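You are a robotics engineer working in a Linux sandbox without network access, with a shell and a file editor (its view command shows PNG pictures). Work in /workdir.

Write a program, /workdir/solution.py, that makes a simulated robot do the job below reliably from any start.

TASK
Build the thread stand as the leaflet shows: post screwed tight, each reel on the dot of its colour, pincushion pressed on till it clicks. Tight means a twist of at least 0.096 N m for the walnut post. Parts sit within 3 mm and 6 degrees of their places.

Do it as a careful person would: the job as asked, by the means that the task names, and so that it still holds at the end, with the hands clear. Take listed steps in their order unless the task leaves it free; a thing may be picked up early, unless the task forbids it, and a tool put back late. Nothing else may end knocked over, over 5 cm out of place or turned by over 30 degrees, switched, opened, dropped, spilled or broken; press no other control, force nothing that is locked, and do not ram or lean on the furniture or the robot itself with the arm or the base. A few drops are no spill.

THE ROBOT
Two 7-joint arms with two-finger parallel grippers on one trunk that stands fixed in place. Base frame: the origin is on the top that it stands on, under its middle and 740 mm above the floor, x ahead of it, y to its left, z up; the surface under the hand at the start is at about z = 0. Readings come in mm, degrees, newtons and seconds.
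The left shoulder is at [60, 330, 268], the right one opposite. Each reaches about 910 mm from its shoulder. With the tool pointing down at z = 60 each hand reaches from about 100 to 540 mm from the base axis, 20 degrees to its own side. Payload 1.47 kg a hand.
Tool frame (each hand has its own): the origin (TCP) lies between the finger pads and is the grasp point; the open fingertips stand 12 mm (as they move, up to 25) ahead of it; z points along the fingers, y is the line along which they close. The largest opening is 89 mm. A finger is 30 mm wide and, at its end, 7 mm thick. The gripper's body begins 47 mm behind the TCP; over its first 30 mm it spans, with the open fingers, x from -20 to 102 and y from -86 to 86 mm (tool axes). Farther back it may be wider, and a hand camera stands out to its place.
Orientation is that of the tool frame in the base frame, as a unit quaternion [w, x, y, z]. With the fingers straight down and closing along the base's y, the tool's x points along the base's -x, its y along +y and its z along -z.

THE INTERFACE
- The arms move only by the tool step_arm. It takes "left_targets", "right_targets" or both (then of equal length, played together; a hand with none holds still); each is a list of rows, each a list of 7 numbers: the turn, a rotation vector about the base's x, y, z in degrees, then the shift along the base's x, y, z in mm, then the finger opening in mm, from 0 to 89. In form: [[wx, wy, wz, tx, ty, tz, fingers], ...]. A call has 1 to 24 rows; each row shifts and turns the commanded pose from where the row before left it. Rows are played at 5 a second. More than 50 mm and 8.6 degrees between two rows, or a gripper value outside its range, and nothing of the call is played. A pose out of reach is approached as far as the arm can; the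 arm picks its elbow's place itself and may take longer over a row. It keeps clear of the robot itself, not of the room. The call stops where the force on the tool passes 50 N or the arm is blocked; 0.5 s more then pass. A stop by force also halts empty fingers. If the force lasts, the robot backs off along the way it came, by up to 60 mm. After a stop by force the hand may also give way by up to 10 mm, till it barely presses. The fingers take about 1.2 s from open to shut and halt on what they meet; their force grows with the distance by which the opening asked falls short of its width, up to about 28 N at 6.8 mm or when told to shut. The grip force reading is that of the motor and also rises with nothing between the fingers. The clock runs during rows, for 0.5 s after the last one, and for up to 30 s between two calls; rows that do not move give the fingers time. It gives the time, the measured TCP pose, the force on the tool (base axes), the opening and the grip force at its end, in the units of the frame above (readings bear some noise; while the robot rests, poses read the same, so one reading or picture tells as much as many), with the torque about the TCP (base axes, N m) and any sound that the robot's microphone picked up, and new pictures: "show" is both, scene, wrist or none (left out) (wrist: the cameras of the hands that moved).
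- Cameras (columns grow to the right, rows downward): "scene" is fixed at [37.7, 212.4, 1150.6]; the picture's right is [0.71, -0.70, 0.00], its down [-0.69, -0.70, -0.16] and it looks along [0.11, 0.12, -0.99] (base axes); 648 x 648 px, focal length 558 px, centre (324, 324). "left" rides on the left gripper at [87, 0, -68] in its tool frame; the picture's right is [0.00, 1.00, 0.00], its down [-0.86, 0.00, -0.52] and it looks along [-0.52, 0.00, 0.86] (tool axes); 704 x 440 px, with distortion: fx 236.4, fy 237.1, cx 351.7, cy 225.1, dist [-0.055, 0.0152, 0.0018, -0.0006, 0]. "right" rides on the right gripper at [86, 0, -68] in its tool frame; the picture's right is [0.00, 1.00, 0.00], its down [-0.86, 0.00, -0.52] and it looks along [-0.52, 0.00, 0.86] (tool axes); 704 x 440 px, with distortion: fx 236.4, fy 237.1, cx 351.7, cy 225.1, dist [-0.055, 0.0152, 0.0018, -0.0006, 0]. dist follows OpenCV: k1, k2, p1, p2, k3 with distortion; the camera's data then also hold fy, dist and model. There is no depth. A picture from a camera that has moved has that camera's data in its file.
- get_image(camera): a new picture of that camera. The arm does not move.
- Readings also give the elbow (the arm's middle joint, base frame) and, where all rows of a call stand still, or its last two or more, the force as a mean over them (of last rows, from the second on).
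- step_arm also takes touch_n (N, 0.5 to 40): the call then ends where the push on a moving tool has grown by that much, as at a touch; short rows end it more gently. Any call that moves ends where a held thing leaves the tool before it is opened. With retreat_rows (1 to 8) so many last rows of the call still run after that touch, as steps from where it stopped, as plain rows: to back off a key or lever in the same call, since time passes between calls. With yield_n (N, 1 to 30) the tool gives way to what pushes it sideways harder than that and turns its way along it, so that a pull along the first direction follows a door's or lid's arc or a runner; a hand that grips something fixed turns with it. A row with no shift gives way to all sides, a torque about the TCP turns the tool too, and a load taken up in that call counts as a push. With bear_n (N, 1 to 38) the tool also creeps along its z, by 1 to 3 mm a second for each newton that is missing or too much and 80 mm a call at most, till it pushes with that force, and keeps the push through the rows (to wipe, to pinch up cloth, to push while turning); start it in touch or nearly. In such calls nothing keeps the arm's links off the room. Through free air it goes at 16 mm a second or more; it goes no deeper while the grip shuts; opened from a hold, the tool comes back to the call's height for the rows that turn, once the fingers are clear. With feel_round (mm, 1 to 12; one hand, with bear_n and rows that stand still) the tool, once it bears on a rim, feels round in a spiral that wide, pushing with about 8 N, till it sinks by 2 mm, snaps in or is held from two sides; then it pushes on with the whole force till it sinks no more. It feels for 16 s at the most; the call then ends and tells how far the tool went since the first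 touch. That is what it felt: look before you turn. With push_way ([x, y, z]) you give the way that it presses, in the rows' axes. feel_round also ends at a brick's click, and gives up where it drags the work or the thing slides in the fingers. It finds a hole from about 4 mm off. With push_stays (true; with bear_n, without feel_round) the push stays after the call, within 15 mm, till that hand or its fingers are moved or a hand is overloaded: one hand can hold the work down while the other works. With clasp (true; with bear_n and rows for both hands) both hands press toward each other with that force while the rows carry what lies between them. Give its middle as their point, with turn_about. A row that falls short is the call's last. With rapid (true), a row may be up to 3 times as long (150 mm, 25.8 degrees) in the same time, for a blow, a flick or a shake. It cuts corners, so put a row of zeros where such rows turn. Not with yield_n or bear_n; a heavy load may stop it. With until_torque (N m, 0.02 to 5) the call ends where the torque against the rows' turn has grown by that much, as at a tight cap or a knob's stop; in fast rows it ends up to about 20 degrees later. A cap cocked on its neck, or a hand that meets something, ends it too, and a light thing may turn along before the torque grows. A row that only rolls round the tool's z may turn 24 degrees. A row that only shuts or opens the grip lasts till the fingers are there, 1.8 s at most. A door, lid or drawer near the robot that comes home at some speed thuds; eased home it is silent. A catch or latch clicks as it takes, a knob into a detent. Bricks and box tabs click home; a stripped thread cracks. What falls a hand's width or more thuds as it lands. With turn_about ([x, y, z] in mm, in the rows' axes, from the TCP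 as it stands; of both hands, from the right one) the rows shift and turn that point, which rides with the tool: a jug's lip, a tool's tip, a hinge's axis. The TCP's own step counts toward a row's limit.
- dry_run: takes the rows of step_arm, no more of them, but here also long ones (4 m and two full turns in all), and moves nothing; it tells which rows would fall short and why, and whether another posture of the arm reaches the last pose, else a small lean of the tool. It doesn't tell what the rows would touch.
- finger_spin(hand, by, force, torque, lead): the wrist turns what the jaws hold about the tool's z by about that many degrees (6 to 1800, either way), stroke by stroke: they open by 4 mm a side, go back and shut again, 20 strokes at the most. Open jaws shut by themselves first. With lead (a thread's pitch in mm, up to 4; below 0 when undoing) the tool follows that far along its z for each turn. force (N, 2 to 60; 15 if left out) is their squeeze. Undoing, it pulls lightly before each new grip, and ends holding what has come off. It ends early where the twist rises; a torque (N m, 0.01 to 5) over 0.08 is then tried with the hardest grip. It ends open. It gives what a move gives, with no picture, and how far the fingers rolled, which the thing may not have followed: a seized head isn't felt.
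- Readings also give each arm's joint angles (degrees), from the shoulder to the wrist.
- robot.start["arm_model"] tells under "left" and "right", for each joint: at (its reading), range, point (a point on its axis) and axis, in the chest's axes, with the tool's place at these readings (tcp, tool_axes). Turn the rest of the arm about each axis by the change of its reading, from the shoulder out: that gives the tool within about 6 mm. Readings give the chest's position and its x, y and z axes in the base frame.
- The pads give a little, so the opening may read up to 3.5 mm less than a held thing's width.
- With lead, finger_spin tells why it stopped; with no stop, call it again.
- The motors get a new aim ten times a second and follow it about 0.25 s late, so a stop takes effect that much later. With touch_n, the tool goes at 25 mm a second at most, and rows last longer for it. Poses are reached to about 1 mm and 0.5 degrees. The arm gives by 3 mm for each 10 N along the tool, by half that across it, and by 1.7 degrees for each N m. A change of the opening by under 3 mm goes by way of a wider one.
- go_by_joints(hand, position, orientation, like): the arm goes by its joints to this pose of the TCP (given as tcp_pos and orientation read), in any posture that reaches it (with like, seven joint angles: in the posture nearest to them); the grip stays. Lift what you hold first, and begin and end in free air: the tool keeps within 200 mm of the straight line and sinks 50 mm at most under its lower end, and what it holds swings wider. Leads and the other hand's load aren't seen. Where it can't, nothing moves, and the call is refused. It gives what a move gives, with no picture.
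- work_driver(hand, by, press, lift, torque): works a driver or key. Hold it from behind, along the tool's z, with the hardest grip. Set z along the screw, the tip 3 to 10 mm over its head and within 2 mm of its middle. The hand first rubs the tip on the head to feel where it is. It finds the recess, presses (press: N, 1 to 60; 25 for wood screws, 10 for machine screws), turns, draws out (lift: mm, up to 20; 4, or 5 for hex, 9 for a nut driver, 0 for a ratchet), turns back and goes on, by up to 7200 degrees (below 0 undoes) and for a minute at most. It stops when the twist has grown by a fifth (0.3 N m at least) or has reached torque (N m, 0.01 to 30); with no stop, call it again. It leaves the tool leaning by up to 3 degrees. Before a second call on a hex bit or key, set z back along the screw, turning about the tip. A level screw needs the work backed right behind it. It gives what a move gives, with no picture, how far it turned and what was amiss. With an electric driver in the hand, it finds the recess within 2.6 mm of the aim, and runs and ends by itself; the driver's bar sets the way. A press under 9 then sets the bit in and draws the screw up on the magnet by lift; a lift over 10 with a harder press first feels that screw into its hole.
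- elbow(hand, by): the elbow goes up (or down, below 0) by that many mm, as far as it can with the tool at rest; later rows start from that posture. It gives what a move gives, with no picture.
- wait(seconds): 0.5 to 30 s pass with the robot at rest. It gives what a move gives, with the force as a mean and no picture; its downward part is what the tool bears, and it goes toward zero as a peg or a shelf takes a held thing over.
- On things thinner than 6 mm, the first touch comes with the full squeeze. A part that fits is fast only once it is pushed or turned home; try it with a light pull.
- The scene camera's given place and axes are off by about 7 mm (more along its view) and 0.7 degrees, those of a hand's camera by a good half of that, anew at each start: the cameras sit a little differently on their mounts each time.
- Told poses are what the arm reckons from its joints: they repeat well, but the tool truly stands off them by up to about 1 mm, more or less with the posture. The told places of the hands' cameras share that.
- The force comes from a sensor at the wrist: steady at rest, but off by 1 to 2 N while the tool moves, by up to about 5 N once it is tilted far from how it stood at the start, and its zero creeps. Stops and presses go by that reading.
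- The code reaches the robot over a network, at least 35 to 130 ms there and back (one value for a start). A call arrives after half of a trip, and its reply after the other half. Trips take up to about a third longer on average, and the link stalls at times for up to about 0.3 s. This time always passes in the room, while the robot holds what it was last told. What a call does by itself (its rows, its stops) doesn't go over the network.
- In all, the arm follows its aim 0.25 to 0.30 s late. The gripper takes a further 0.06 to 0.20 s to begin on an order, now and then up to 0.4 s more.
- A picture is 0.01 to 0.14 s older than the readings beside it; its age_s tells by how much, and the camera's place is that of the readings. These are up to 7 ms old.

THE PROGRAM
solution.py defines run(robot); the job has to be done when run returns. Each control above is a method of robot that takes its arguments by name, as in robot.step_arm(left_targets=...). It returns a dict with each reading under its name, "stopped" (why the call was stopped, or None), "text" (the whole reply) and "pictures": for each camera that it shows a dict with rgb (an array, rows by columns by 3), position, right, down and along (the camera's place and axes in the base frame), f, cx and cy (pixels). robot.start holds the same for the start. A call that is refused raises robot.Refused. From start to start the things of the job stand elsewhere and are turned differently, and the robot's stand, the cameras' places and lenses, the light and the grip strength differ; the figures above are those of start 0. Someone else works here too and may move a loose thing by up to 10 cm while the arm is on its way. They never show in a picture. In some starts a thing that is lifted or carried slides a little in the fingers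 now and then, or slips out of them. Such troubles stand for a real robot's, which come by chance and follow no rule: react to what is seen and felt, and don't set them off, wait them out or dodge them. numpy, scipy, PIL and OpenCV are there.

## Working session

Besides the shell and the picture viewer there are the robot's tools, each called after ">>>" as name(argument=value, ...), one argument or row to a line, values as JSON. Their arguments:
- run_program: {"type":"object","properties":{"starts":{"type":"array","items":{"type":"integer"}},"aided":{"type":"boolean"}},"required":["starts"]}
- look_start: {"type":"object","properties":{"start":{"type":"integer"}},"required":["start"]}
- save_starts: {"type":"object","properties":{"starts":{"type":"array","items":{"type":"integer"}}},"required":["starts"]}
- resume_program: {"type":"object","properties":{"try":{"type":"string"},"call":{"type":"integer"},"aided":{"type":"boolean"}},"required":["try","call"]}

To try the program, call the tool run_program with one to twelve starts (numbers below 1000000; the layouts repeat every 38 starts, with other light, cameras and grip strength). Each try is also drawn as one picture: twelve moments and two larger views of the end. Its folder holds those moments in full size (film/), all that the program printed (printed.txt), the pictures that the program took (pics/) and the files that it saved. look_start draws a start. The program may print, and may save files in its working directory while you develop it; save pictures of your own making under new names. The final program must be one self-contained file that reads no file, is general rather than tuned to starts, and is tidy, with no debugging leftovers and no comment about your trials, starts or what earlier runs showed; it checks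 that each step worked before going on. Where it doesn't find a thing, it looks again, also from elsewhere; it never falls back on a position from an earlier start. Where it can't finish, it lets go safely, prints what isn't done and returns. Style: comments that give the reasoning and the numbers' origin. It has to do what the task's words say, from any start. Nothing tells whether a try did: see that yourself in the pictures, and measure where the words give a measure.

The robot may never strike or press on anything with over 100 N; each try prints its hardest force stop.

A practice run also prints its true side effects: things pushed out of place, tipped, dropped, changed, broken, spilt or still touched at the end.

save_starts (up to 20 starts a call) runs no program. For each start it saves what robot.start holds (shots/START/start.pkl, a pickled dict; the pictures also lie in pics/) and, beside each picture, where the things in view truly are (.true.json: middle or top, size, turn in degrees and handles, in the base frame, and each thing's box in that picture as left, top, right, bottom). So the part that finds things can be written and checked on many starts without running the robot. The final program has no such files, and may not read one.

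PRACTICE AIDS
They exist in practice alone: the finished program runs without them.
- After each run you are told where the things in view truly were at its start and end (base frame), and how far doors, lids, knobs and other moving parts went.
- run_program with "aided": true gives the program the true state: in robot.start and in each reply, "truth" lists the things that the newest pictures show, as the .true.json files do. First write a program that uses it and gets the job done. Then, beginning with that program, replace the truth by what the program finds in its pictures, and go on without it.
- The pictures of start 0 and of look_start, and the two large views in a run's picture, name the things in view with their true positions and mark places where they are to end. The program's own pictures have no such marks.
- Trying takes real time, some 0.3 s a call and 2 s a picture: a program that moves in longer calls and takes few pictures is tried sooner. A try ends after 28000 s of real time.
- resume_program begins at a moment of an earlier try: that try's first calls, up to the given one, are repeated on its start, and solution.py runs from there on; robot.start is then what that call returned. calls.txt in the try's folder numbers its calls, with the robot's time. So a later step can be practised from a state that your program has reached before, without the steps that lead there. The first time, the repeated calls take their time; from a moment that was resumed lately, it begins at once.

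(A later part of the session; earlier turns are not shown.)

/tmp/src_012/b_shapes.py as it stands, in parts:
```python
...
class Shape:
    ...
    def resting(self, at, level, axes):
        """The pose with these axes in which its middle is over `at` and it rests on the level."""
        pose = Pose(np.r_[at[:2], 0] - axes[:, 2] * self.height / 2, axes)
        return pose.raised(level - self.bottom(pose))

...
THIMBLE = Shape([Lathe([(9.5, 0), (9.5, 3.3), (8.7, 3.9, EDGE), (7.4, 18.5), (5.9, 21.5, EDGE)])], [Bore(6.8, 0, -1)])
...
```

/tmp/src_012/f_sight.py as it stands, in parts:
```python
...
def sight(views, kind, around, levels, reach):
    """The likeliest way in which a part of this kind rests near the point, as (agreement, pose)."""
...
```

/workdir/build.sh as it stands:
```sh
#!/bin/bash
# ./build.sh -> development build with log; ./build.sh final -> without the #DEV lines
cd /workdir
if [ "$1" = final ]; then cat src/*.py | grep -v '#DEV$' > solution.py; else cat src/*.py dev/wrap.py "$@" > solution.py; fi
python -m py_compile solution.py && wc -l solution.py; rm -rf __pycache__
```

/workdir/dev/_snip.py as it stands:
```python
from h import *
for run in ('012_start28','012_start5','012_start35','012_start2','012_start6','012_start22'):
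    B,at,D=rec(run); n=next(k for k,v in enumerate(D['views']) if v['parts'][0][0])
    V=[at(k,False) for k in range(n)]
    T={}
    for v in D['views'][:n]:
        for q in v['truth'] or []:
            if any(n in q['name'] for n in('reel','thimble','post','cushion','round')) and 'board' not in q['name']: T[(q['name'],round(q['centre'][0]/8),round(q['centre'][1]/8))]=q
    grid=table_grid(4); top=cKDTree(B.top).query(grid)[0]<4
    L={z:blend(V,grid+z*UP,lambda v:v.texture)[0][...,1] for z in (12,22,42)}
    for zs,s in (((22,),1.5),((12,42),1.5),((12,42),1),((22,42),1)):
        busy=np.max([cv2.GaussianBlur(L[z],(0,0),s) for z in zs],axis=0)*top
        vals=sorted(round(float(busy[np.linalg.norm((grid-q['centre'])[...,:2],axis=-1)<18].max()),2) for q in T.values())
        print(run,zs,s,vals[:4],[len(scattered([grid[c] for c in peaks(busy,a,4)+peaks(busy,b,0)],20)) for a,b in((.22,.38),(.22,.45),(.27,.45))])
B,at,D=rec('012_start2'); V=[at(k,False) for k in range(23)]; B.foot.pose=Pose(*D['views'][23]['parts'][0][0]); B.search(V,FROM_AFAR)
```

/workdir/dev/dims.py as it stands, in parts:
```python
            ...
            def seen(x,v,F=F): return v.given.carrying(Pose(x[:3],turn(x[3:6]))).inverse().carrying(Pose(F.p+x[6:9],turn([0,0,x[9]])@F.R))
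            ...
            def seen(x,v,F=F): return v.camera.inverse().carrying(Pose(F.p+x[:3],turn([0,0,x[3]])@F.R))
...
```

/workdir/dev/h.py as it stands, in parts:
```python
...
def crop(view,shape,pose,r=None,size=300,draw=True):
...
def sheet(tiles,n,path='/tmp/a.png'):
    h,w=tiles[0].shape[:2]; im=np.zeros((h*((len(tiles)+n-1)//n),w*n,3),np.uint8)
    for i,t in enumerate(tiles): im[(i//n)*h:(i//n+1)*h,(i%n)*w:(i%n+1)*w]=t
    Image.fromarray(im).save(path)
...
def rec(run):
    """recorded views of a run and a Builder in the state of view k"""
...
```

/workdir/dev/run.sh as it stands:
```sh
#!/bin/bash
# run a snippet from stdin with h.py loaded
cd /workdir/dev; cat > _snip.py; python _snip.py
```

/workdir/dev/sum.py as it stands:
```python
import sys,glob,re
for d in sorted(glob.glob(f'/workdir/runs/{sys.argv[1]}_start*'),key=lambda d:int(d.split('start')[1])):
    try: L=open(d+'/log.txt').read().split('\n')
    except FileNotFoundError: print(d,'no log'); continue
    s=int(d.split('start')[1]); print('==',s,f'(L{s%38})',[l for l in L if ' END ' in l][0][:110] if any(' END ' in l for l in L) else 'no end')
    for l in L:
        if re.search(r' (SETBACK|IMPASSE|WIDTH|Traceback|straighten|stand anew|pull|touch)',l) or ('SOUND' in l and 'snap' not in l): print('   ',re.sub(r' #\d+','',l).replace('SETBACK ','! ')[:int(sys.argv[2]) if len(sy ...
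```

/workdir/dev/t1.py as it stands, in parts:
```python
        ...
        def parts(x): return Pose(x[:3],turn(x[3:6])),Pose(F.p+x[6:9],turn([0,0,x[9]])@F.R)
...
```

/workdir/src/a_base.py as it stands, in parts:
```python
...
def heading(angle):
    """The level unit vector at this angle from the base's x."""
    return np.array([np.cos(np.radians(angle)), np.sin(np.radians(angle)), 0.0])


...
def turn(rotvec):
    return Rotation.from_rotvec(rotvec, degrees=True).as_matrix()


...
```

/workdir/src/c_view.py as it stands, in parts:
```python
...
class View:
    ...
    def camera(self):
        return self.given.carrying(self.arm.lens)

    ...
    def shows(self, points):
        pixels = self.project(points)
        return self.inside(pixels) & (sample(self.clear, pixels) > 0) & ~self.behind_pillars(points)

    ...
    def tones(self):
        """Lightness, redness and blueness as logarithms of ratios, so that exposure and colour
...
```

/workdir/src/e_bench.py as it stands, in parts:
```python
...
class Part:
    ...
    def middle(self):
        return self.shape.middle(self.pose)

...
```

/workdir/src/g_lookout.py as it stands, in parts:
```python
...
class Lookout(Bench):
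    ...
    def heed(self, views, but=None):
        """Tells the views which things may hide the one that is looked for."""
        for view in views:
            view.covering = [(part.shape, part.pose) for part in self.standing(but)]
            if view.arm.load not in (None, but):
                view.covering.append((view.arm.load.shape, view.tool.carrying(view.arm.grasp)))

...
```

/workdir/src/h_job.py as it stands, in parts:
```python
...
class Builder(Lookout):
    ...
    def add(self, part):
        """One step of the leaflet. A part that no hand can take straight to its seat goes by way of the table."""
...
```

```bash
cd /workdir; ./build.sh; cd dev; timeout 500 python fake.py 5 35 2>&1 | cut -c1-110 | tail -50
```

```text
1969 solution.py
5 372 []
drag left r596 roll77 t0 [39.5 14.4 0.0] 152.92
plan post right True 16.00 0.73 r310 roll72 t-10
mount post r200 roll-28 t-10
plan green reel left True 16.00 0.59 r485 roll68 t-10
mount green reel r636 roll51 t-10
plan blue reel right True 16.00 0.59 r437 roll-46 t-10
mount blue reel r247 roll-2 t-10
plan red reel left True 16.00 0.64 r242 roll66 t-10
mount red reel r549 roll-115 t-10
plan yellow reel left True 16.00 1.37 r434 roll61 t0
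mount yellow reel r616 roll77 t0
plan tier right True 16.00 1.61 r157 roll35 t-28
mount tier r206 roll-27 t-28
plan thimble left True 16.00 0.93 r350 roll60 t0
mount thimble r632 roll-36 t0
plan thimble left True 16.00 0.93 r497 roll92 t0
mount thimble r553 roll-38 t0
plan pincushion right True 16.00 0.29 r322 roll89 t0
mount pincushion r198 roll-28 t0
35 312 []
plan post right True 16.00 2.17 r839 roll-1 t40
mount post r508 roll-33 t40
plan green reel right True 16.00 0.59 r456 roll-84 t-10
mount green reel r564 roll-24 t-10
plan blue reel right True 16.00 0.59 r435 roll-34 t-10
mount blue reel r508 roll61 t-10
plan red reel right True 16.00 0.99 r394 roll-58 t-10
mount red reel r466 roll-132 t-10
plan yellow reel right True 16.00 0.59 r251 roll-65 t-10
mount yellow reel r526 roll-108 t-10
plan tier right False 16.00 4.89 r823 roll6 t40
set down tier r543 roll-6 t40 [599.1 -270.0 38.2]
plan tier right True 16.00 0.31 r553 roll-6 t0
mount tier r515 roll86 t-0
plan thimble right True 16.00 1.10 r310 roll-77 t0
mount thimble r550 roll-31 t0
plan thimble right False 16.00 1.92 r126 roll-11 t-28
set down thimble r157 roll-32 t-28 [157.5 -207.3 31.6]
plan thimble left True 16.00 1.04 r547 roll111 t0
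mount thimble r545 roll44 t0
plan pincushion left True 16.00 0.29 r657 roll26 t0
mount pincushion r575 roll41 t0
```

>>> run_program(
  starts=[25,14,28,35,16,4],
  aided=true,
)

```text
start 25: the program ran to its end; ended at 282 s after 464 calls; force stops 0; side effects: none; picture: runs/013_start25/film.png
truly, at the start (base frame, mm): iron stand foot middle [195.0, -250.0, 33.0], turned -90.0 degrees; cotton reel middle [230.0, 179.0, 21.0], turned 143.0 degrees; cotton reel middle [37.0, 205.0, 21.0], turned 153.0 degrees; cotton reel middle [300.0, -127.0, 21.0], turned 168.0 degrees; cotton reel middle [248.0, -40.0, 21.0], turned 80.0 degrees; round tier middle [181.0, -420.0, 21.0], turned -90.0 degrees; steel thimble middle [148.0, 120.0, 19.0], turned 71.0 degrees; steel thimble middle [137.0, 247.0, 11.0], turned -113.0 degrees; walnut post middle [151.0, -625.0, 64.0], turned -90.0 degrees; pincushion middle [42.0, -726.0, 22.0], turned -55.0 degrees; gingham napkin middle [509.0, -647.0, 20.0], its own corners [[414.0, -595.0, 1.0], [452.0, -693.0, 1.0], [515.0, -772.0, 1.0], [627.0, -592.0, 2.0]], 23% lying open; thread stand leaflet middle [554.0, -224.0, 133.0], turned -90.0 degrees; tier board middle [181.0, -505.0, 10.0], turned -90.0 degrees; spool board middle [155.0, 30.0, 4.0], turned -90.0 degrees; lunch napkin middle [800.0, -510.0, 12.0], its own corners [[724.0, -433.0, 11.0], [723.0, -440.0, 12.0], [729.0, -438.0, 13.0], [730.0, -437.0, 14.0]], 26% lying open
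truly, at the end (base frame, mm): iron stand foot middle [195.0, -250.0, 33.0], turned -90.0 degrees; cotton reel middle [230.0, 179.0, 21.0], turned 143.0 degrees; cotton reel middle [37.0, 205.0, 21.0], turned 153.0 degrees; cotton reel middle [300.0, -127.0, 21.0], turned 168.0 degrees; cotton reel middle [248.0, -40.0, 21.0], turned 80.0 degrees; round tier middle [181.0, -420.0, 21.0], turned -90.0 degrees; steel thimble middle [148.0, 120.0, 19.0], turned 71.0 degrees; steel thimble middle [137.0, 247.0, 11.0], turned -113.0 degrees; walnut post middle [151.0, -625.0, 64.0], turned -90.0 degrees; pincushion middle [42.0, -726.0, 22.0], turned -55.0 degrees
the left arm finds no way; trying again
the left arm finds no way; trying again
the left arm finds no way; trying again
the left arm finds no way; trying again
the left arm finds no way; trying again
the left arm finds no way; trying again
the left arm finds no way; trying again
the left arm finds no way; trying again
the left arm finds no way; trying again
the left arm finds no way; trying again
the left arm finds no way; trying again
the left arm finds no way; trying again
Giving up: a step failed 12 times.
Not put on: post, green reel, blue reel, red reel, yellow reel, tier, thimble, thimble, pincushion.

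start 14: the program ran to its end; ended at 731 s after 459 calls; force stops 0; side effects: none; picture: runs/013_start14/film.png
truly, at the start (base frame, mm): iron stand foot middle [255.0, -198.0, 33.0], turned -91.0 degrees; cotton reel middle [339.0, -64.0, 21.0], turned -38.0 degrees; cotton reel middle [49.0, 189.0, 21.0], turned 56.0 degrees; cotton reel middle [216.0, 178.0, 29.0], turned 118.0 degrees; cotton reel middle [348.0, 187.0, 21.0], turned 112.0 degrees; round tier middle [231.0, -370.0, 21.0], turned -90.0 degrees; steel thimble middle [107.0, 187.0, 11.0], turned -93.0 degrees; steel thimble middle [158.0, 184.0, 11.0], turned 38.0 degrees; walnut post middle [201.0, -575.0, 64.0], turned -90.0 degrees; spool board middle [205.0, 80.0, 4.0], turned -90.0 degrees; thread stand leaflet middle [605.0, -252.0, 133.0], turned -90.0 degrees; tier board middle [231.0, -455.0, 10.0], turned -90.0 degrees
truly, at the end (base frame, mm): iron stand foot middle [255.0, -198.0, 33.0], turned -91.0 degrees; cotton reel middle [222.0, -164.0, 37.0], turned 62.0 degrees; cotton reel middle [220.0, -231.0, 37.0], turned 115.0 degrees; cotton reel middle [288.0, -232.0, 37.0], turned 57.0 degrees; cotton reel middle [289.0, -164.0, 37.0], turned 121.0 degrees; round tier middle [255.0, -197.0, 109.0], turned -90.0 degrees; steel thimble middle [254.0, -156.0, 114.0], turned 33.0 degrees; steel thimble middle [255.0, -239.0, 114.0], turned 179.0 degrees; walnut post middle [255.0, -198.0, 78.0], turned -80.0 degrees; pincushion middle [255.0, -198.0, 143.0], turned -100.0 degrees
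The thread stand is built.

start 28: the program ran to its end; ended at 770 s after 538 calls; force stops 0; side effects: none; picture: runs/013_start28/film.png
truly, at the start (base frame, mm): iron stand foot middle [277.0, 204.0, 33.0], turned -87.0 degrees; cotton reel middle [281.0, 360.0, 21.0], turned -159.0 degrees; cotton reel middle [345.0, 439.0, 21.0], turned -130.0 degrees; cotton reel middle [311.0, 563.0, 21.0], turned -31.0 degrees; cotton reel middle [90.0, 203.0, 21.0], turned -17.0 degrees; round tier middle [231.0, 30.0, 21.0], turned -90.0 degrees; steel thimble middle [20.0, 544.0, 11.0], turned -166.0 degrees; steel thimble middle [16.0, 585.0, 11.0], turned -142.0 degrees; pincushion middle [320.0, -151.0, 19.0], turned 25.0 degrees; gingham napkin middle [559.0, -197.0, 20.0], its own corners [[464.0, -145.0, 1.0], [502.0, -244.0, 1.0], [565.0, -322.0, 1.0], [677.0, -142.0, 2.0]], 23% lying open; thread stand leaflet middle [623.0, 301.0, 133.0], turned -90.0 degrees; spool board middle [205.0, 480.0, 4.0], turned -90.0 degrees; tier board middle [231.0, -55.0, 10.0], turned -90.0 degrees
truly, at the end (base frame, mm): iron stand foot middle [277.0, 204.0, 33.0], turned -87.0 degrees; cotton reel middle [241.0, 236.0, 37.0], turned 165.0 degrees; cotton reel middle [245.0, 168.0, 37.0], turned 109.0 degrees; cotton reel middle [312.0, 173.0, 37.0], turned -101.0 degrees; cotton reel middle [309.0, 239.0, 37.0], turned 87.0 degrees; round tier middle [277.0, 204.0, 109.0], turned -87.0 degrees; steel thimble middle [280.0, 164.0, 114.0], turned 9.0 degrees; steel thimble middle [275.0, 245.0, 114.0], turned -61.0 degrees; walnut post middle [277.0, 204.0, 78.0], turned -83.0 degrees; pincushion middle [277.0, 204.0, 143.0], turned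 9.0 degrees
The thread stand is built.

start 35: the program ran to its end; ended at 692 s after 486 calls; force stops 0; side effects: none; picture: runs/013_start35/film.png
truly, at the start (base frame, mm): iron stand foot middle [492.0, -50.0, 33.0], turned 0.0 degrees; cotton reel middle [109.0, 123.0, 21.0], turned -8.0 degrees; cotton reel middle [342.0, -2.0, 21.0], turned -7.0 degrees; cotton reel middle [269.0, 3.0, 21.0], turned -69.0 degrees; cotton reel middle [163.0, -102.0, 29.0], turned -117.0 degrees; round tier middle [820.0, 12.0, 19.0], turned -89.0 degrees; steel thimble middle [132.0, -29.0, 11.0], turned 141.0 degrees; steel thimble middle [66.0, -212.0, 11.0], turned 80.0 degrees; walnut post middle [875.0, -99.0, 64.0], turned 0.0 degrees; pincushion middle [652.0, 45.0, 22.0], turned -13.0 degrees; thread stand leaflet middle [515.0, 312.0, 133.0], turned 1.0 degrees; spool board middle [220.0, -95.0, 4.0], turned 0.0 degrees; tier board middle [755.0, -69.0, 10.0], turned 0.0 degrees
truly, at the end (base frame, mm): iron stand foot middle [492.0, -50.0, 33.0], turned 0.0 degrees; cotton reel middle [458.0, -84.0, 37.0], turned 76.0 degrees; cotton reel middle [526.0, -84.0, 37.0], turned -101.0 degrees; cotton reel middle [526.0, -16.0, 37.0], turned -59.0 degrees; cotton reel middle [459.0, -16.0, 37.0], turned -17.0 degrees; round tier middle [492.0, -50.0, 109.0], turned -180.0 degrees; steel thimble middle [533.0, -50.0, 114.0], turned 120.0 degrees; steel thimble middle [452.0, -50.0, 114.0], turned -8.0 degrees; walnut post middle [492.0, -50.0, 78.0], turned -5.0 degrees; pincushion middle [492.0, -50.0, 143.0], turned -44.0 degrees
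The thread stand is built.

start 16: the program ran to its end; ended at 1136 s after 706 calls; force stops 6, the hardest at 69 N; side effects: none; picture: runs/013_start16/film.png
truly, at the start (base frame, mm): iron stand foot middle [245.0, 200.0, 33.0], turned -90.0 degrees; cotton reel middle [401.0, 694.0, 21.0], turned 72.0 degrees; cotton reel middle [96.0, 222.0, 21.0], turned -164.0 degrees; cotton reel middle [242.0, 687.0, 16.0], turned 5.0 degrees; cotton reel middle [323.0, 542.0, 21.0], turned -71.0 degrees; round tier middle [231.0, 30.0, 21.0], turned -90.0 degrees; steel thimble middle [11.0, 700.0, 11.0], turned -14.0 degrees; steel thimble middle [145.0, 603.0, 9.0], turned 87.0 degrees; walnut post middle [201.0, -175.0, 64.0], turned -90.0 degrees; pincushion middle [276.0, -114.0, 30.0], turned -59.0 degrees; thread stand leaflet middle [619.0, 193.0, 133.0], turned -91.0 degrees; tier board middle [231.0, -55.0, 10.0], turned -90.0 degrees; gingham napkin middle [559.0, -197.0, 20.0], its own corners [[464.0, -145.0, 1.0], [502.0, -244.0, 1.0], [565.0, -322.0, 1.0], [677.0, -142.0, 2.0]], 23% lying open; spool board middle [205.0, 480.0, 4.0], turned -90.0 degrees
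truly, at the end (base frame, mm): iron stand foot middle [245.0, 199.0, 33.0], turned -90.0 degrees; cotton reel middle [210.0, 233.0, 37.0], turned -92.0 degrees; cotton reel middle [211.0, 166.0, 37.0], turned 176.0 degrees; cotton reel middle [279.0, 166.0, 37.0], turned -152.0 degrees; cotton reel middle [278.0, 233.0, 37.0], turned -62.0 degrees; round tier middle [245.0, 200.0, 109.0], turned -90.0 degrees; steel thimble middle [244.0, 159.0, 114.0], turned -85.0 degrees; steel thimble middle [145.0, 603.0, 9.0], turned 87.0 degrees; walnut post middle [245.0, 199.0, 78.0], turned 177.0 degrees; pincushion middle [276.0, -114.0, 30.0], turned -59.0 degrees
the thimble is not where it was seen; trying again
the thimble is not where it was seen; trying again
the thimble is not where it was seen; trying again
the thimble is not where it was seen; trying again
the thimble is not where it was seen; trying again
the thimble is not where it was seen; trying again
the left arm stopped on its way: stopped in row 11 (left hand): the force on the tool passed its limit at 50 N (the readings are from after the stop); the commanded pose is now the measured one; trying again
the left arm stopped on its way: stopped in row 11 (left hand): the force on the tool passed its limit at 50 N (the readings are from after the stop); the commanded pose is now the measured one; trying again
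the left arm stopped on its way: stopped in row 11 (left hand): the force on the tool passed its limit at 50 N (the readings are from after the stop); the commanded pose is now the measured one; trying again
the left arm stopped on its way: stopped in row 11 (left hand): the force on the tool passed its limit at 50 N (the readings are from after the stop); the commanded pose is now the measured one; trying again
the left arm stopped on its way: stopped in row 11 (left hand): the force on the tool passed its limit at 69 N (the readings are from after the stop); the commanded pose is now the measured one; trying again
the left arm stopped on its way: stopped in row 10 (left hand): the force on the tool passed its limit at 50 N (the readings are from after the stop); the commanded pose is now the measured one; trying again
Giving up: a step failed 12 times.
Not put on: thimble, pincushion.

start 4: the program ran to its end; ended at 716 s after 525 calls; force stops 0; side effects: none; picture: runs/013_start4/film.png
truly, at the start (base frame, mm): iron stand foot middle [500.0, -55.0, 33.0], turned 0.0 degrees; cotton reel middle [383.0, 35.0, 21.0], turned 69.0 degrees; cotton reel middle [351.0, -26.0, 21.0], turned 89.0 degrees; cotton reel middle [169.0, -270.0, 21.0], turned -149.0 degrees; cotton reel middle [369.0, -95.0, 29.0], turned 0.0 degrees; round tier middle [670.0, -69.0, 21.0], turned 0.0 degrees; steel thimble middle [94.0, -190.0, 11.0], turned 72.0 degrees; steel thimble middle [161.0, 85.0, 11.0], turned 70.0 degrees; walnut post middle [875.0, -99.0, 64.0], turned 0.0 degrees; pincushion middle [784.0, -203.0, 22.0], turned 118.0 degrees; thread stand leaflet middle [553.0, 309.0, 133.0], turned 1.0 degrees; tier board middle [755.0, -69.0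, 10.0], turned 0.0 degrees; spool board middle [220.0, -95.0, 4.0], turned 0.0 degrees
truly, at the end (base frame, mm): iron stand foot middle [500.0, -55.0, 33.0], turned 0.0 degrees; cotton reel middle [466.0, -88.0, 37.0], turned -31.0 degrees; cotton reel middle [534.0, -88.0, 37.0], turned -21.0 degrees; cotton reel middle [533.0, -22.0, 37.0], turned -148.0 degrees; cotton reel middle [466.0, -22.0, 37.0], turned 100.0 degrees; round tier middle [500.0, -55.0, 109.0], turned 2.0 degrees; steel thimble middle [459.0, -56.0, 114.0], turned -107.0 degrees; steel thimble middle [540.0, -53.0, 114.0], turned 63.0 degrees; walnut post middle [500.0, -55.0, 78.0], turned -8.0 degrees; pincushion middle [500.0, -55.0, 143.0], turned 73.0 degrees
The thread stand is built.
```

```bash
cd /workdir; python dev/sum.py 013 150 | awk '!s[substr($0,12)]++'; echo; cut -c1-200 runs/013_start25/log.txt | sed -n '1,200p' | grep -v -E 'found' | awk '$1+0<185' | tail -42
```

```text
== 4 (L4) 716s #525 v72 END [] cpu 139.23
    703s v71 feel [-0.5 -0.4 -0.1] [-2.7 -0.9 2.5] right joints allow a turn about the tool's z of: [140.0, -240.0] | the right tool went since the first 
== 14 (L14) 731s #459 v72 END [] cpu 150.06
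== 16 (L16) 1136s #706 v116 END ['thimble', 'pincushion'] cpu 246.31
    664s v63 ! the thimble is not where it was seen
    785s v82 ! the thimble is not where it was seen
    864s v89 ! the thimble is not where it was seen
    897s v96 ! the thimble is not where it was seen
    924s v97 ! the thimble is not where it was seen
    942s v98 ! the thimble is not where it was seen
    1069s v116 ! the left arm stopped on its way: stopped in row 11 (left hand): the force on the tool passed its limit at 50 N (the readings are from aft
    1114s v116 ! the left arm stopped on its way: stopped in row 11 (left hand): the force on the tool passed its limit at 69 N (the readings are from aft
    1125s v116 ! the left arm stopped on its way: stopped in row 10 (left hand): the force on the tool passed its limit at 50 N (the readings are from aft
    1125s v116 IMPASSE a step failed 12 times
== 25 (L25) 282s #464 v22 END ['post', 'green reel', 'blue reel', 'red reel', 'yellow reel', 'tier', 'thimble', 'thimble',
    179s v22 ! the left arm finds no way
    269s v22 IMPASSE a step failed 12 times
== 28 (L28) 770s #538 v75 END [] cpu 154.49
== 35 (L35) 692s #486 v75 END [] cpu 148.39

118s #91 v17 dry left hand would fall short: row 16 (row 16: the arm would meet the other arm; short by 35.0 mm and 0.0 degrees; another posture of the arm reaches the last pose)
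122s #95 v18 dry left hand would fall short: row 6 (row 6: the arm would meet the other arm; short by 15.0 mm and 7.0 degrees; no clear posture reaches the last pose from here)
122s #96 v18 dry left hand would fall short: row 8 (row 8: the arm would meet the other arm; short by 7.0 mm and 7.0 degrees; no clear posture reaches the last pose from here; it does wit
126s #100 v19 dry left hand would fall short: row 5 (row 5: the arm would meet the other arm; short by 4.0 mm and 2.0 degrees; no clear posture reaches the last pose from here)
129s #104 v20 dry left hand would fall short: row 5 (row 5: the arm would meet the other arm; short by 7.0 mm and 7.0 degrees; no clear posture reaches the last pose from here)
129s #105 v20 dry left hand would fall short: row 10 (row 10: the arm would meet the other arm; short by 45.0 mm and 0.0 degrees; another posture of the arm reaches the last pose)
132s #109 v21 dry left hand would fall short: row 9 (row 9: the arm would meet the other arm; short by 15.0 mm and 7.0 degrees; no clear posture reaches the last pose from here; it does wi
135s #112 v22 cal left 5 0.83 [195.9 -251.8 0.0] [2.4 -2.1 4.2] [-0.0 -0.2 -0.2]
173s #118 v22 dry left hand would fall short: row 6 (row 6: the arm would meet the other arm; short by 12.0 mm and 7.0 degrees; no clear posture reaches the last pose from here; it does wi
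173s #118 v22 reach False r597 th-77 roll77 t0
173s #119 v22 dry left hand would fall short: row 5 (row 5: the arm would meet the other arm; short by 16.0 mm and 2.0 degrees; no clear posture reaches the last pose from here; it does wi
173s #119 v22 reach False r597 th-77 roll-13 t-0
173s #120 v22 dry left hand would fall short: row 6 (row 6: the arm would meet the other arm; short by 11.0 mm and 7.0 degrees; another posture of the arm reaches the last pose)
173s #120 v22 reach False r598 th-77 roll77 t-10
173s #121 v22 dry left hand would fall short: row 6 (row 6: the arm would meet the other arm; short by 25.0 mm and 0.0 degrees; another posture of the arm reaches the last pose)
173s #121 v22 reach False r594 th-77 roll-13 t10
173s #122 v22 dry left hand would fall short: row 7 (row 7: the arm would meet the other arm; short by 10.0 mm and 7.0 degrees; no clear posture reaches the last pose from here; it does wi
173s #122 v22 reach False r597 th-77 roll92 t0
173s #123 v22 dry left hand would fall short: row 5 (row 5: the arm would meet the other arm; short by 12.0 mm and 6.0 degrees; no clear posture reaches the last pose from here; it does wi
173s #123 v22 reach False r597 th-77 roll62 t0
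173s #124 v22 dry left hand would fall short: row 15 (row 15: the arm would meet the other arm; short by 5.0 mm and 5.0 degrees; no clear posture reaches the last pose from here; it does w
173s #124 v22 reach False r597 th-77 roll122 t0
173s #125 v22 dry left hand would fall short: row 5 (row 5: the arm would meet the other arm; short by 24.0 mm and 0.0 degrees; no clear posture reaches the last pose from here; it does wi
173s #125 v22 reach False r597 th-77 roll2 t-0
173s #126 v22 dry left hand would fall short: row 8 (row 8: the arm would meet the other arm; short by 8.0 mm and 7.0 degrees; no clear posture reaches the last pose from here; it does wit
173s #126 v22 reach False r597 th-77 roll107 t0
173s #127 v22 dry left hand would fall short: row 3 (row 3: the arm would meet the other arm; short by 6.0 mm and 2.0 degrees; no clear posture reaches the last pose from here; it does wit
173s #127 v22 reach False r597 th-77 roll-28 t-0
173s #128 v22 dry left hand would fall short: row 3 (row 3: the arm would meet the other arm; short by 5.0 mm and 1.0 degrees; another posture of the arm reaches the last pose)
173s #128 v22 reach False r600 th-77 roll32 t-10
173s #129 v22 reach True r596 th-77 roll122 t-10
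173s #129 v22 drag left r596 th-77 roll122 t-10 [39.5 14.4 0.0] 152.84
173s #130 v22 dry left hand would fall short: row 19 (row 19: the arm would meet the other arm; short by 38.0 mm and 0.0 degrees; another posture of the arm reaches the last pose)
179s #136 v22 dry left hand would fall short: row 19 (row 19: the arm would meet the other arm; short by 38.0 mm and 0.0 degrees; another posture of the arm reaches the last pose)
179s #136 v22 SETBACK the left arm finds no way
181s #138 v22 dry left hand would fall short: row 8 (row 8: the arm would meet the other arm; short by 12.0 mm and 7.0 degrees; no clear posture reaches the last pose from here; it does wi
181s #138 v22 reach False r597 th-77 roll77 t0
181s #139 v22 dry left hand would fall short: row 5 (row 5: the arm would meet the other arm; short by 16.0 mm and 2.0 degrees; no clear posture reaches the last pose from here; it does wi
181s #139 v22 reach False r597 th-77 roll-13 t-0
181s #140 v22 reach True r598 th-77 roll77 t-10
181s #140 v22 drag left r598 th-77 roll77 t-10 [39.5 14.4 0.0] 152.84
181s #141 v22 dry left hand would fall short: row 12 (row 12: the arm would meet the other arm; short by 26.0 mm and 0.0 degrees; another posture of the arm reaches the last pose)
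```

```bash
cd /workdir; grep -n thimble runs/013_start16/log.txt | cut -c1-140 | head -60; grep -n -B6 -m1 'passed its limit' runs/013_start16/log.txt | cut -c1-200
```

```text
11:151s #119 v22 found thimble 0.59 [11.2 698.6 9.7] 0.00 [0.0 0.0 0.0 0.0]
12:151s #119 v22 found thimble 0.40 [150.3 597.0 16.9] 96.98 [0.0 0.0 0.0 0.0]
166:615s #359 v57 plan thimble left True 16.00 0.93 r372 th98 roll-98 t-0
167:621s #362 v58 examine thimble 0.66 0.59 [11.7 699.2 9.4] 0.00
168:623s #364 v59 examine thimble 0.67 0.66 [12.4 698.6 12.0] 0.00
169:626s #366 v59 grip thimble 18.00 [-0.3 0.3 -0.5]
171:629s #369 v59 mount thimble r253 th-43 roll-27 t0
172:635s #372 v60 grasp thimble 0.84 0.84 18.00 [-0.3 -0.3 -0.3] [0.0 -0.0 -0.0]
174:638s #375 v61 grasp thimble 0.76 0.76 18.00 [-0.1 0.2 -0.2] [0.0 -0.0 -0.0]
177:643s #378 v61 slide thimble [-0.3 -1.2 -0.2] [-0.4 0.4 0.3] 18.00 stopped in row 12 (left hand): the force
179:646s #381 v62 sits thimble 0.65 [-0.7 0.2 0.0] [0.0 0.0 -0.0]
182:658s #388 v62 plan thimble left False 16.00 4.80 r274 th70 roll-142 t-10
183:664s #391 v63 examine thimble 0.34 0.34 [146.5 583.1 18.8] 0.00
184:664s #391 v63 SETBACK the thimble is not where it was seen
185:739s #462 v81 found thimble 0.32 [283.8 82.2 8.0] 94.06 [0.0 0.0 0.0 0.0]
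188:782s #469 v81 plan thimble left False 16.00 12.70 r337 th-47 roll45 t-18
189:785s #472 v82 examine thimble 0.29 0.29 [283.1 82.0 7.9] 97.22
190:785s #472 v82 SETBACK the thimble is not where it was seen
191:810s #493 v87 found thimble 0.46 [283.8 -134.8 18.8] 180.00 [0.0 0.0 0.0 0.0]
194:858s #506 v87 plan thimble right False 31 6.05 r292 th39 roll66 t40
195:862s #509 v88 examine thimble 0.55 0.48 [284.2 -135.1 18.7] 179.77
197:864s #511 v89 examine thimble 0.41 0.14 [283.5 -134.4 18.6] 179.58
198:864s #511 v89 SETBACK the thimble is not where it was seen
199:885s #528 v94 found thimble 0.48 [478.9 -169.1 11.0] 0.00 [0.0 0.0 0.0 0.0]
202:885s #530 v94 plan thimble right False 16.00 6.97 r451 th21 roll39 t-10
203:895s #533 v95 examine thimble 0.45 0.45 [481.2 -165.1 10.8] 177.50
204:897s #535 v96 examine thimble 0.36 0.20 [480.7 -164.6 9.4] 176.10
205:897s #535 v96 found thimble 0.44 [556.8 -325.7 9.5] 96.62 [0.0 0.0 0.0 0.0]
206:897s #535 v96 SETBACK the thimble is not where it was seen
209:920s #543 v96 plan thimble right False 16.00 8.03 r491 th2 roll-71 t60
210:924s #546 v97 examine thimble 0.39 0.39 [572.7 -310.9 10.9] 179.79
211:924s #546 v97 found thimble 0.58 [575.2 -309.4 8.5] 97.50 [0.0 0.0 0.0 0.0]
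212:924s #546 v97 SETBACK the thimble is not where it was seen
215:937s #554 v97 plan thimble right False 16.00 5.60 r504 th1 roll51 t60
216:942s #557 v98 examine thimble 0.36 0.36 [568.7 -322.1 10.6] 179.98
217:942s #557 v98 SETBACK the thimble is not where it was seen
218:1040s #637 v116 found thimble 0.34 [740.5 256.2 11.2] 0.00 [0.0 0.0 0.0 0.0]
221:1066s #648 v116 plan thimble left False 16.00 9.13 r672 th-6 roll6 t50
225:1077s #658 v116 plan thimble left False 16.00 9.13 r672 th-6 roll6 t50
229:1088s #668 v116 plan thimble left False 16.00 9.13 r672 th-6 roll6 t50
233:1099s #678 v116 plan thimble left False 16.00 9.13 r672 th-6 roll6 t50
237:1111s #688 v116 plan thimble left False 16.00 9.13 r672 th-6 roll6 t50
241:1122s #698 v116 plan thimble left False 16.00 9.13 r672 th-6 roll6 t50
244:1136s #706 v116 END ['thimble', 'pincushion'] cpu 246.31
216-942s #557 v98 examine thimble 0.36 0.36 [568.7 -322.1 10.6] 179.98
217-942s #557 v98 SETBACK the thimble is not where it was seen
218-1040s #637 v116 found thimble 0.34 [740.5 256.2 11.2] 0.00 [0.0 0.0 0.0 0.0]
219-1066s #647 v116 reach True r390 th-10 roll-50 t50
220-1066s #648 v116 reach True r672 th-6 roll6 t50
221-1066s #648 v116 plan thimble left False 16.00 9.13 r672 th-6 roll6 t50
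222:1069s #650 v116 SETBACK the left arm stopped on its way: stopped in row 11 (left hand): the force on the tool passed its limit at 50 N (the readings are from after the stop); the commanded pose is
```

View /workdir/runs/013_start16/film.png

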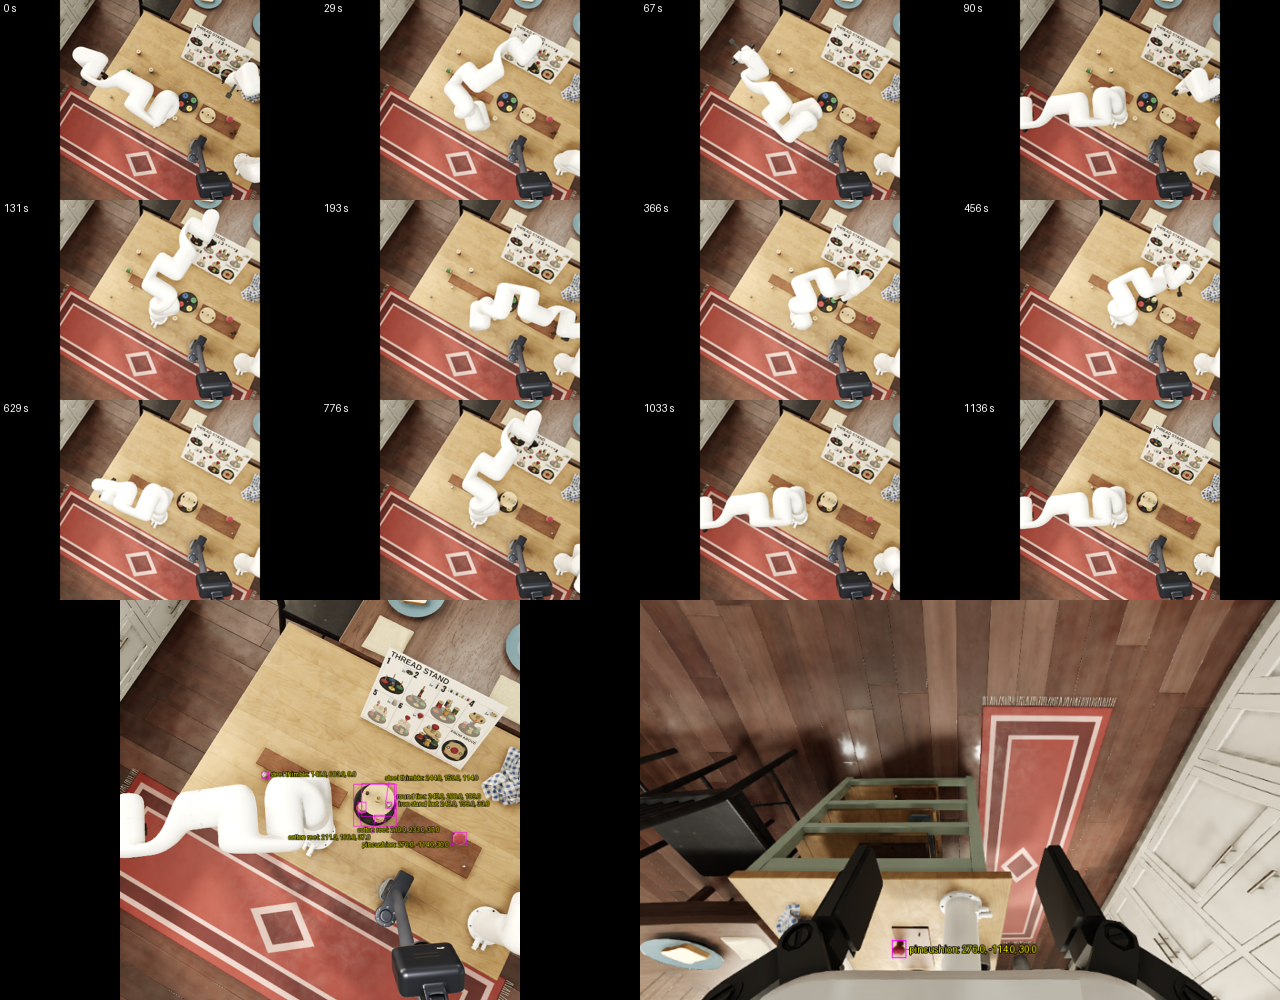

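```bash
cd /workdir; cat > /tmp/s.py <<'E'
from h import *
B,at,D=rec('013_start16')
tiles=[]
P=THIMBLE.resting(np.array([145,603,0.]),0,turn(98*heading(87+90)))
for k in list(range(62,70))+[9,10,11,8]:
    v=at(k)
    if v.shows(THIMBLE.middle(P)[None])[0]:
        B.heed([v],B.parts[8]); sc,p=sight([v],'thimble',P.p,[0],18); print(k,int(np.linalg.norm(v.camera.p-P.p)),round(sc,2),p and (THIMBLE.middle(p),p.axis))
        tiles+= [crop(v,THIMBLE,P,r=40,draw=False),crop(v,THIMBLE,p or P,r=40)]
sheet(tiles[:16],4)
c=B.clutter[::8]; print(c[c[:,1]>0].min(0),c[c[:,1]>0].max(0),c[c[:,1]<0].min(0),c[c[:,1]<0].max(0))
E
dev/run.sh < /tmp/s.py
```

```text
62 619 0.35 (array([145.36, 586.52,   8.34]), array([-0.35,  0.93, -0.14]))
63 224 0.34 (array([144.03, 588.34,  10.96]), array([0., 0., 1.]))
64 339 0.32 (array([151.94, 600.62,  10.34]), array([ 0., -0.,  1.]))
65 252 0.49 (array([146.17, 601.2 ,   8.22]), array([-0.99,  0.1 , -0.11]))
66 340 0.41 (array([149.49, 603.69,  10.77]), array([-0.01,  0.01, -1.  ]))
67 248 0.39 (array([147.27, 605.24,  10.57]), array([ 0.01,  0.  , -1.  ]))
68 337 0.56 (array([149.81, 601.14,  10.88]), array([ 0., -0.,  1.]))
69 794 0.39 (array([143.03, 592.84,   8.41]), array([-0.34,  0.93, -0.13]))
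10 486 0.45 (array([156.12, 592.68,   8.35]), array([ 0.36, -0.92, -0.13]))
8 473 0.34 (array([146.04, 600.92,   8.57]), array([-0.98,  0.13, -0.13]))
[522.  14.  20.] [714. 422.  20.] [ 474. -274.   20.] [714. -10.  20.]
```

View /tmp/a.png

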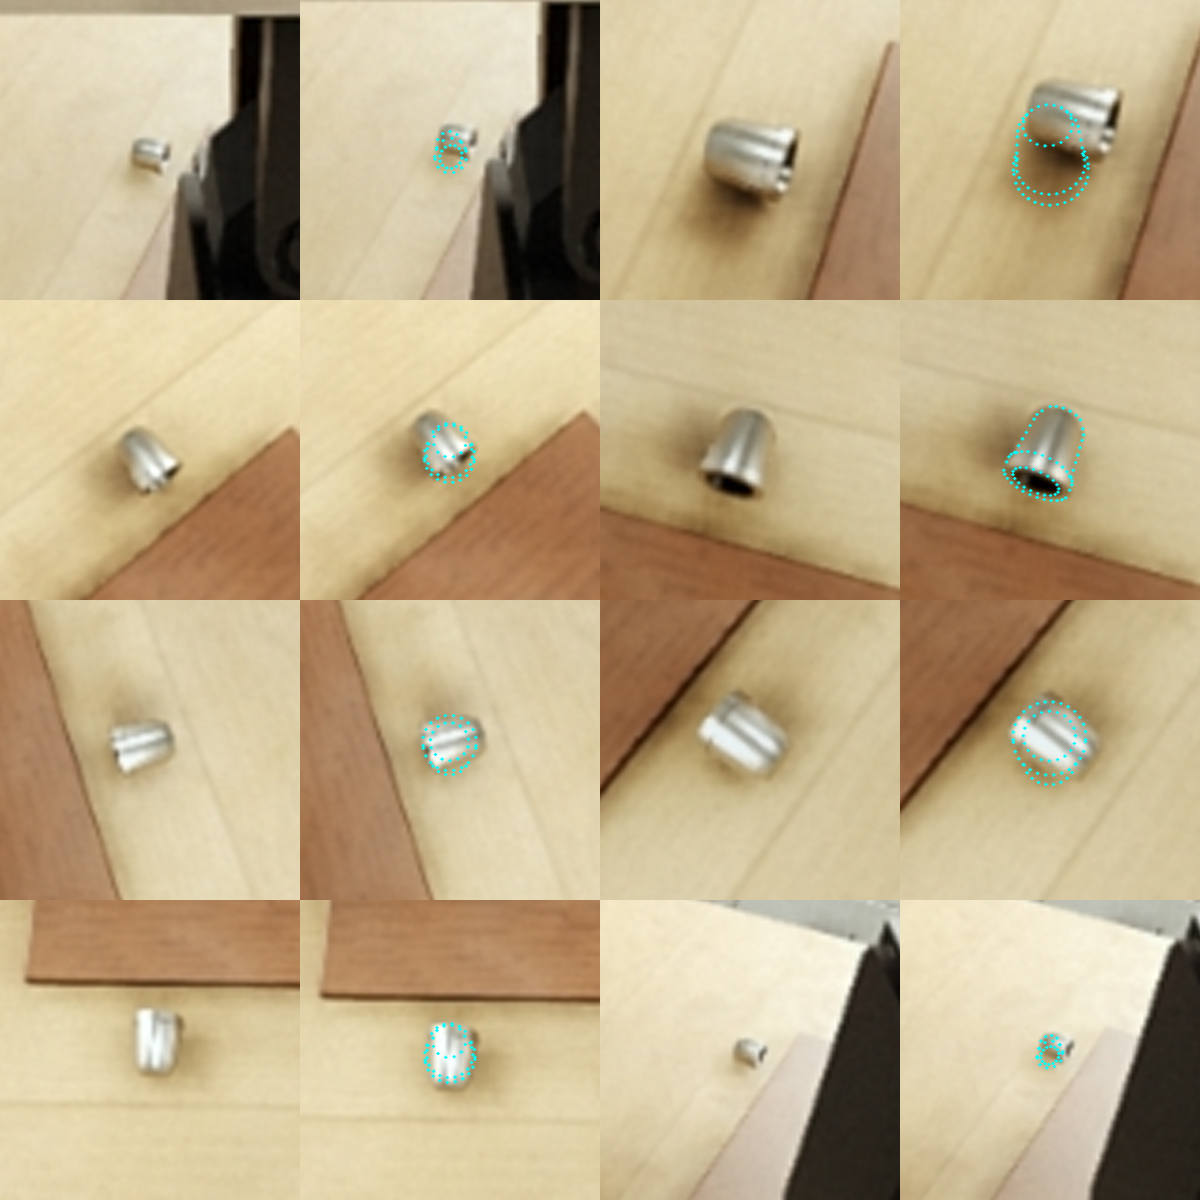

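```bash
cd /workdir; cat > dev/thim.py <<'E'
from h import *
import random
def cases():
    """(name, view, true middle, lying) for thimbles in recorded views"""
    for run in sorted(os.path.basename(os.path.dirname(f)) for f in glob.glob('/workdir/runs/01[023]*/rec.pkl')):
        B,at,D=rec(run)
        for k,r in enumerate(D['views']):
            T=[q for q in r['truth'] or [] if 'thimble' in q['name']]
            if not T: continue
            v=None
            for q in T:
                c=np.array(q['centre'],float)
                if np.linalg.norm(c-r['p'])<35 or np.linalg.norm(c-r['pic']['position'])>560: continue
                v=v or at(k)
                if v.shows(c[None]+np.array([[0,0,0],[12,0,0],[-12,0,0],[0,12,0],[0,-12,0]])).all(): yield run,k,v,c,q,B
if __name__=='__main__':
    random.seed(1); tiles=[]; seen=set()
    for run,k,v,c,q,B in cases():
        d=np.linalg.norm(c-v.camera.p); key=(run,d<300,c[2]>100)
        if key in seen or random.random()<.6: continue
        seen.add(key); P=THIMBLE.resting(c,c[2]-10.7,np.eye(3)); r=30*236/d
        a=crop(v,THIMBLE,P,r=r,size=100,draw=False); rgb=v.rgb; v.tones; v.rgb=np.dstack([(v.tones[...,2]*400+60).clip(0,255).astype(np.uint8)]*3); b=crop(v,THIMBLE,P,r=r,size=100,draw=False); v.rgb=rgb
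        tiles.append(np.hstack([a,b]))
    print(len(tiles)); sheet(tiles[:56],7)
E
cd dev; python thim.py
```

```text
47
```

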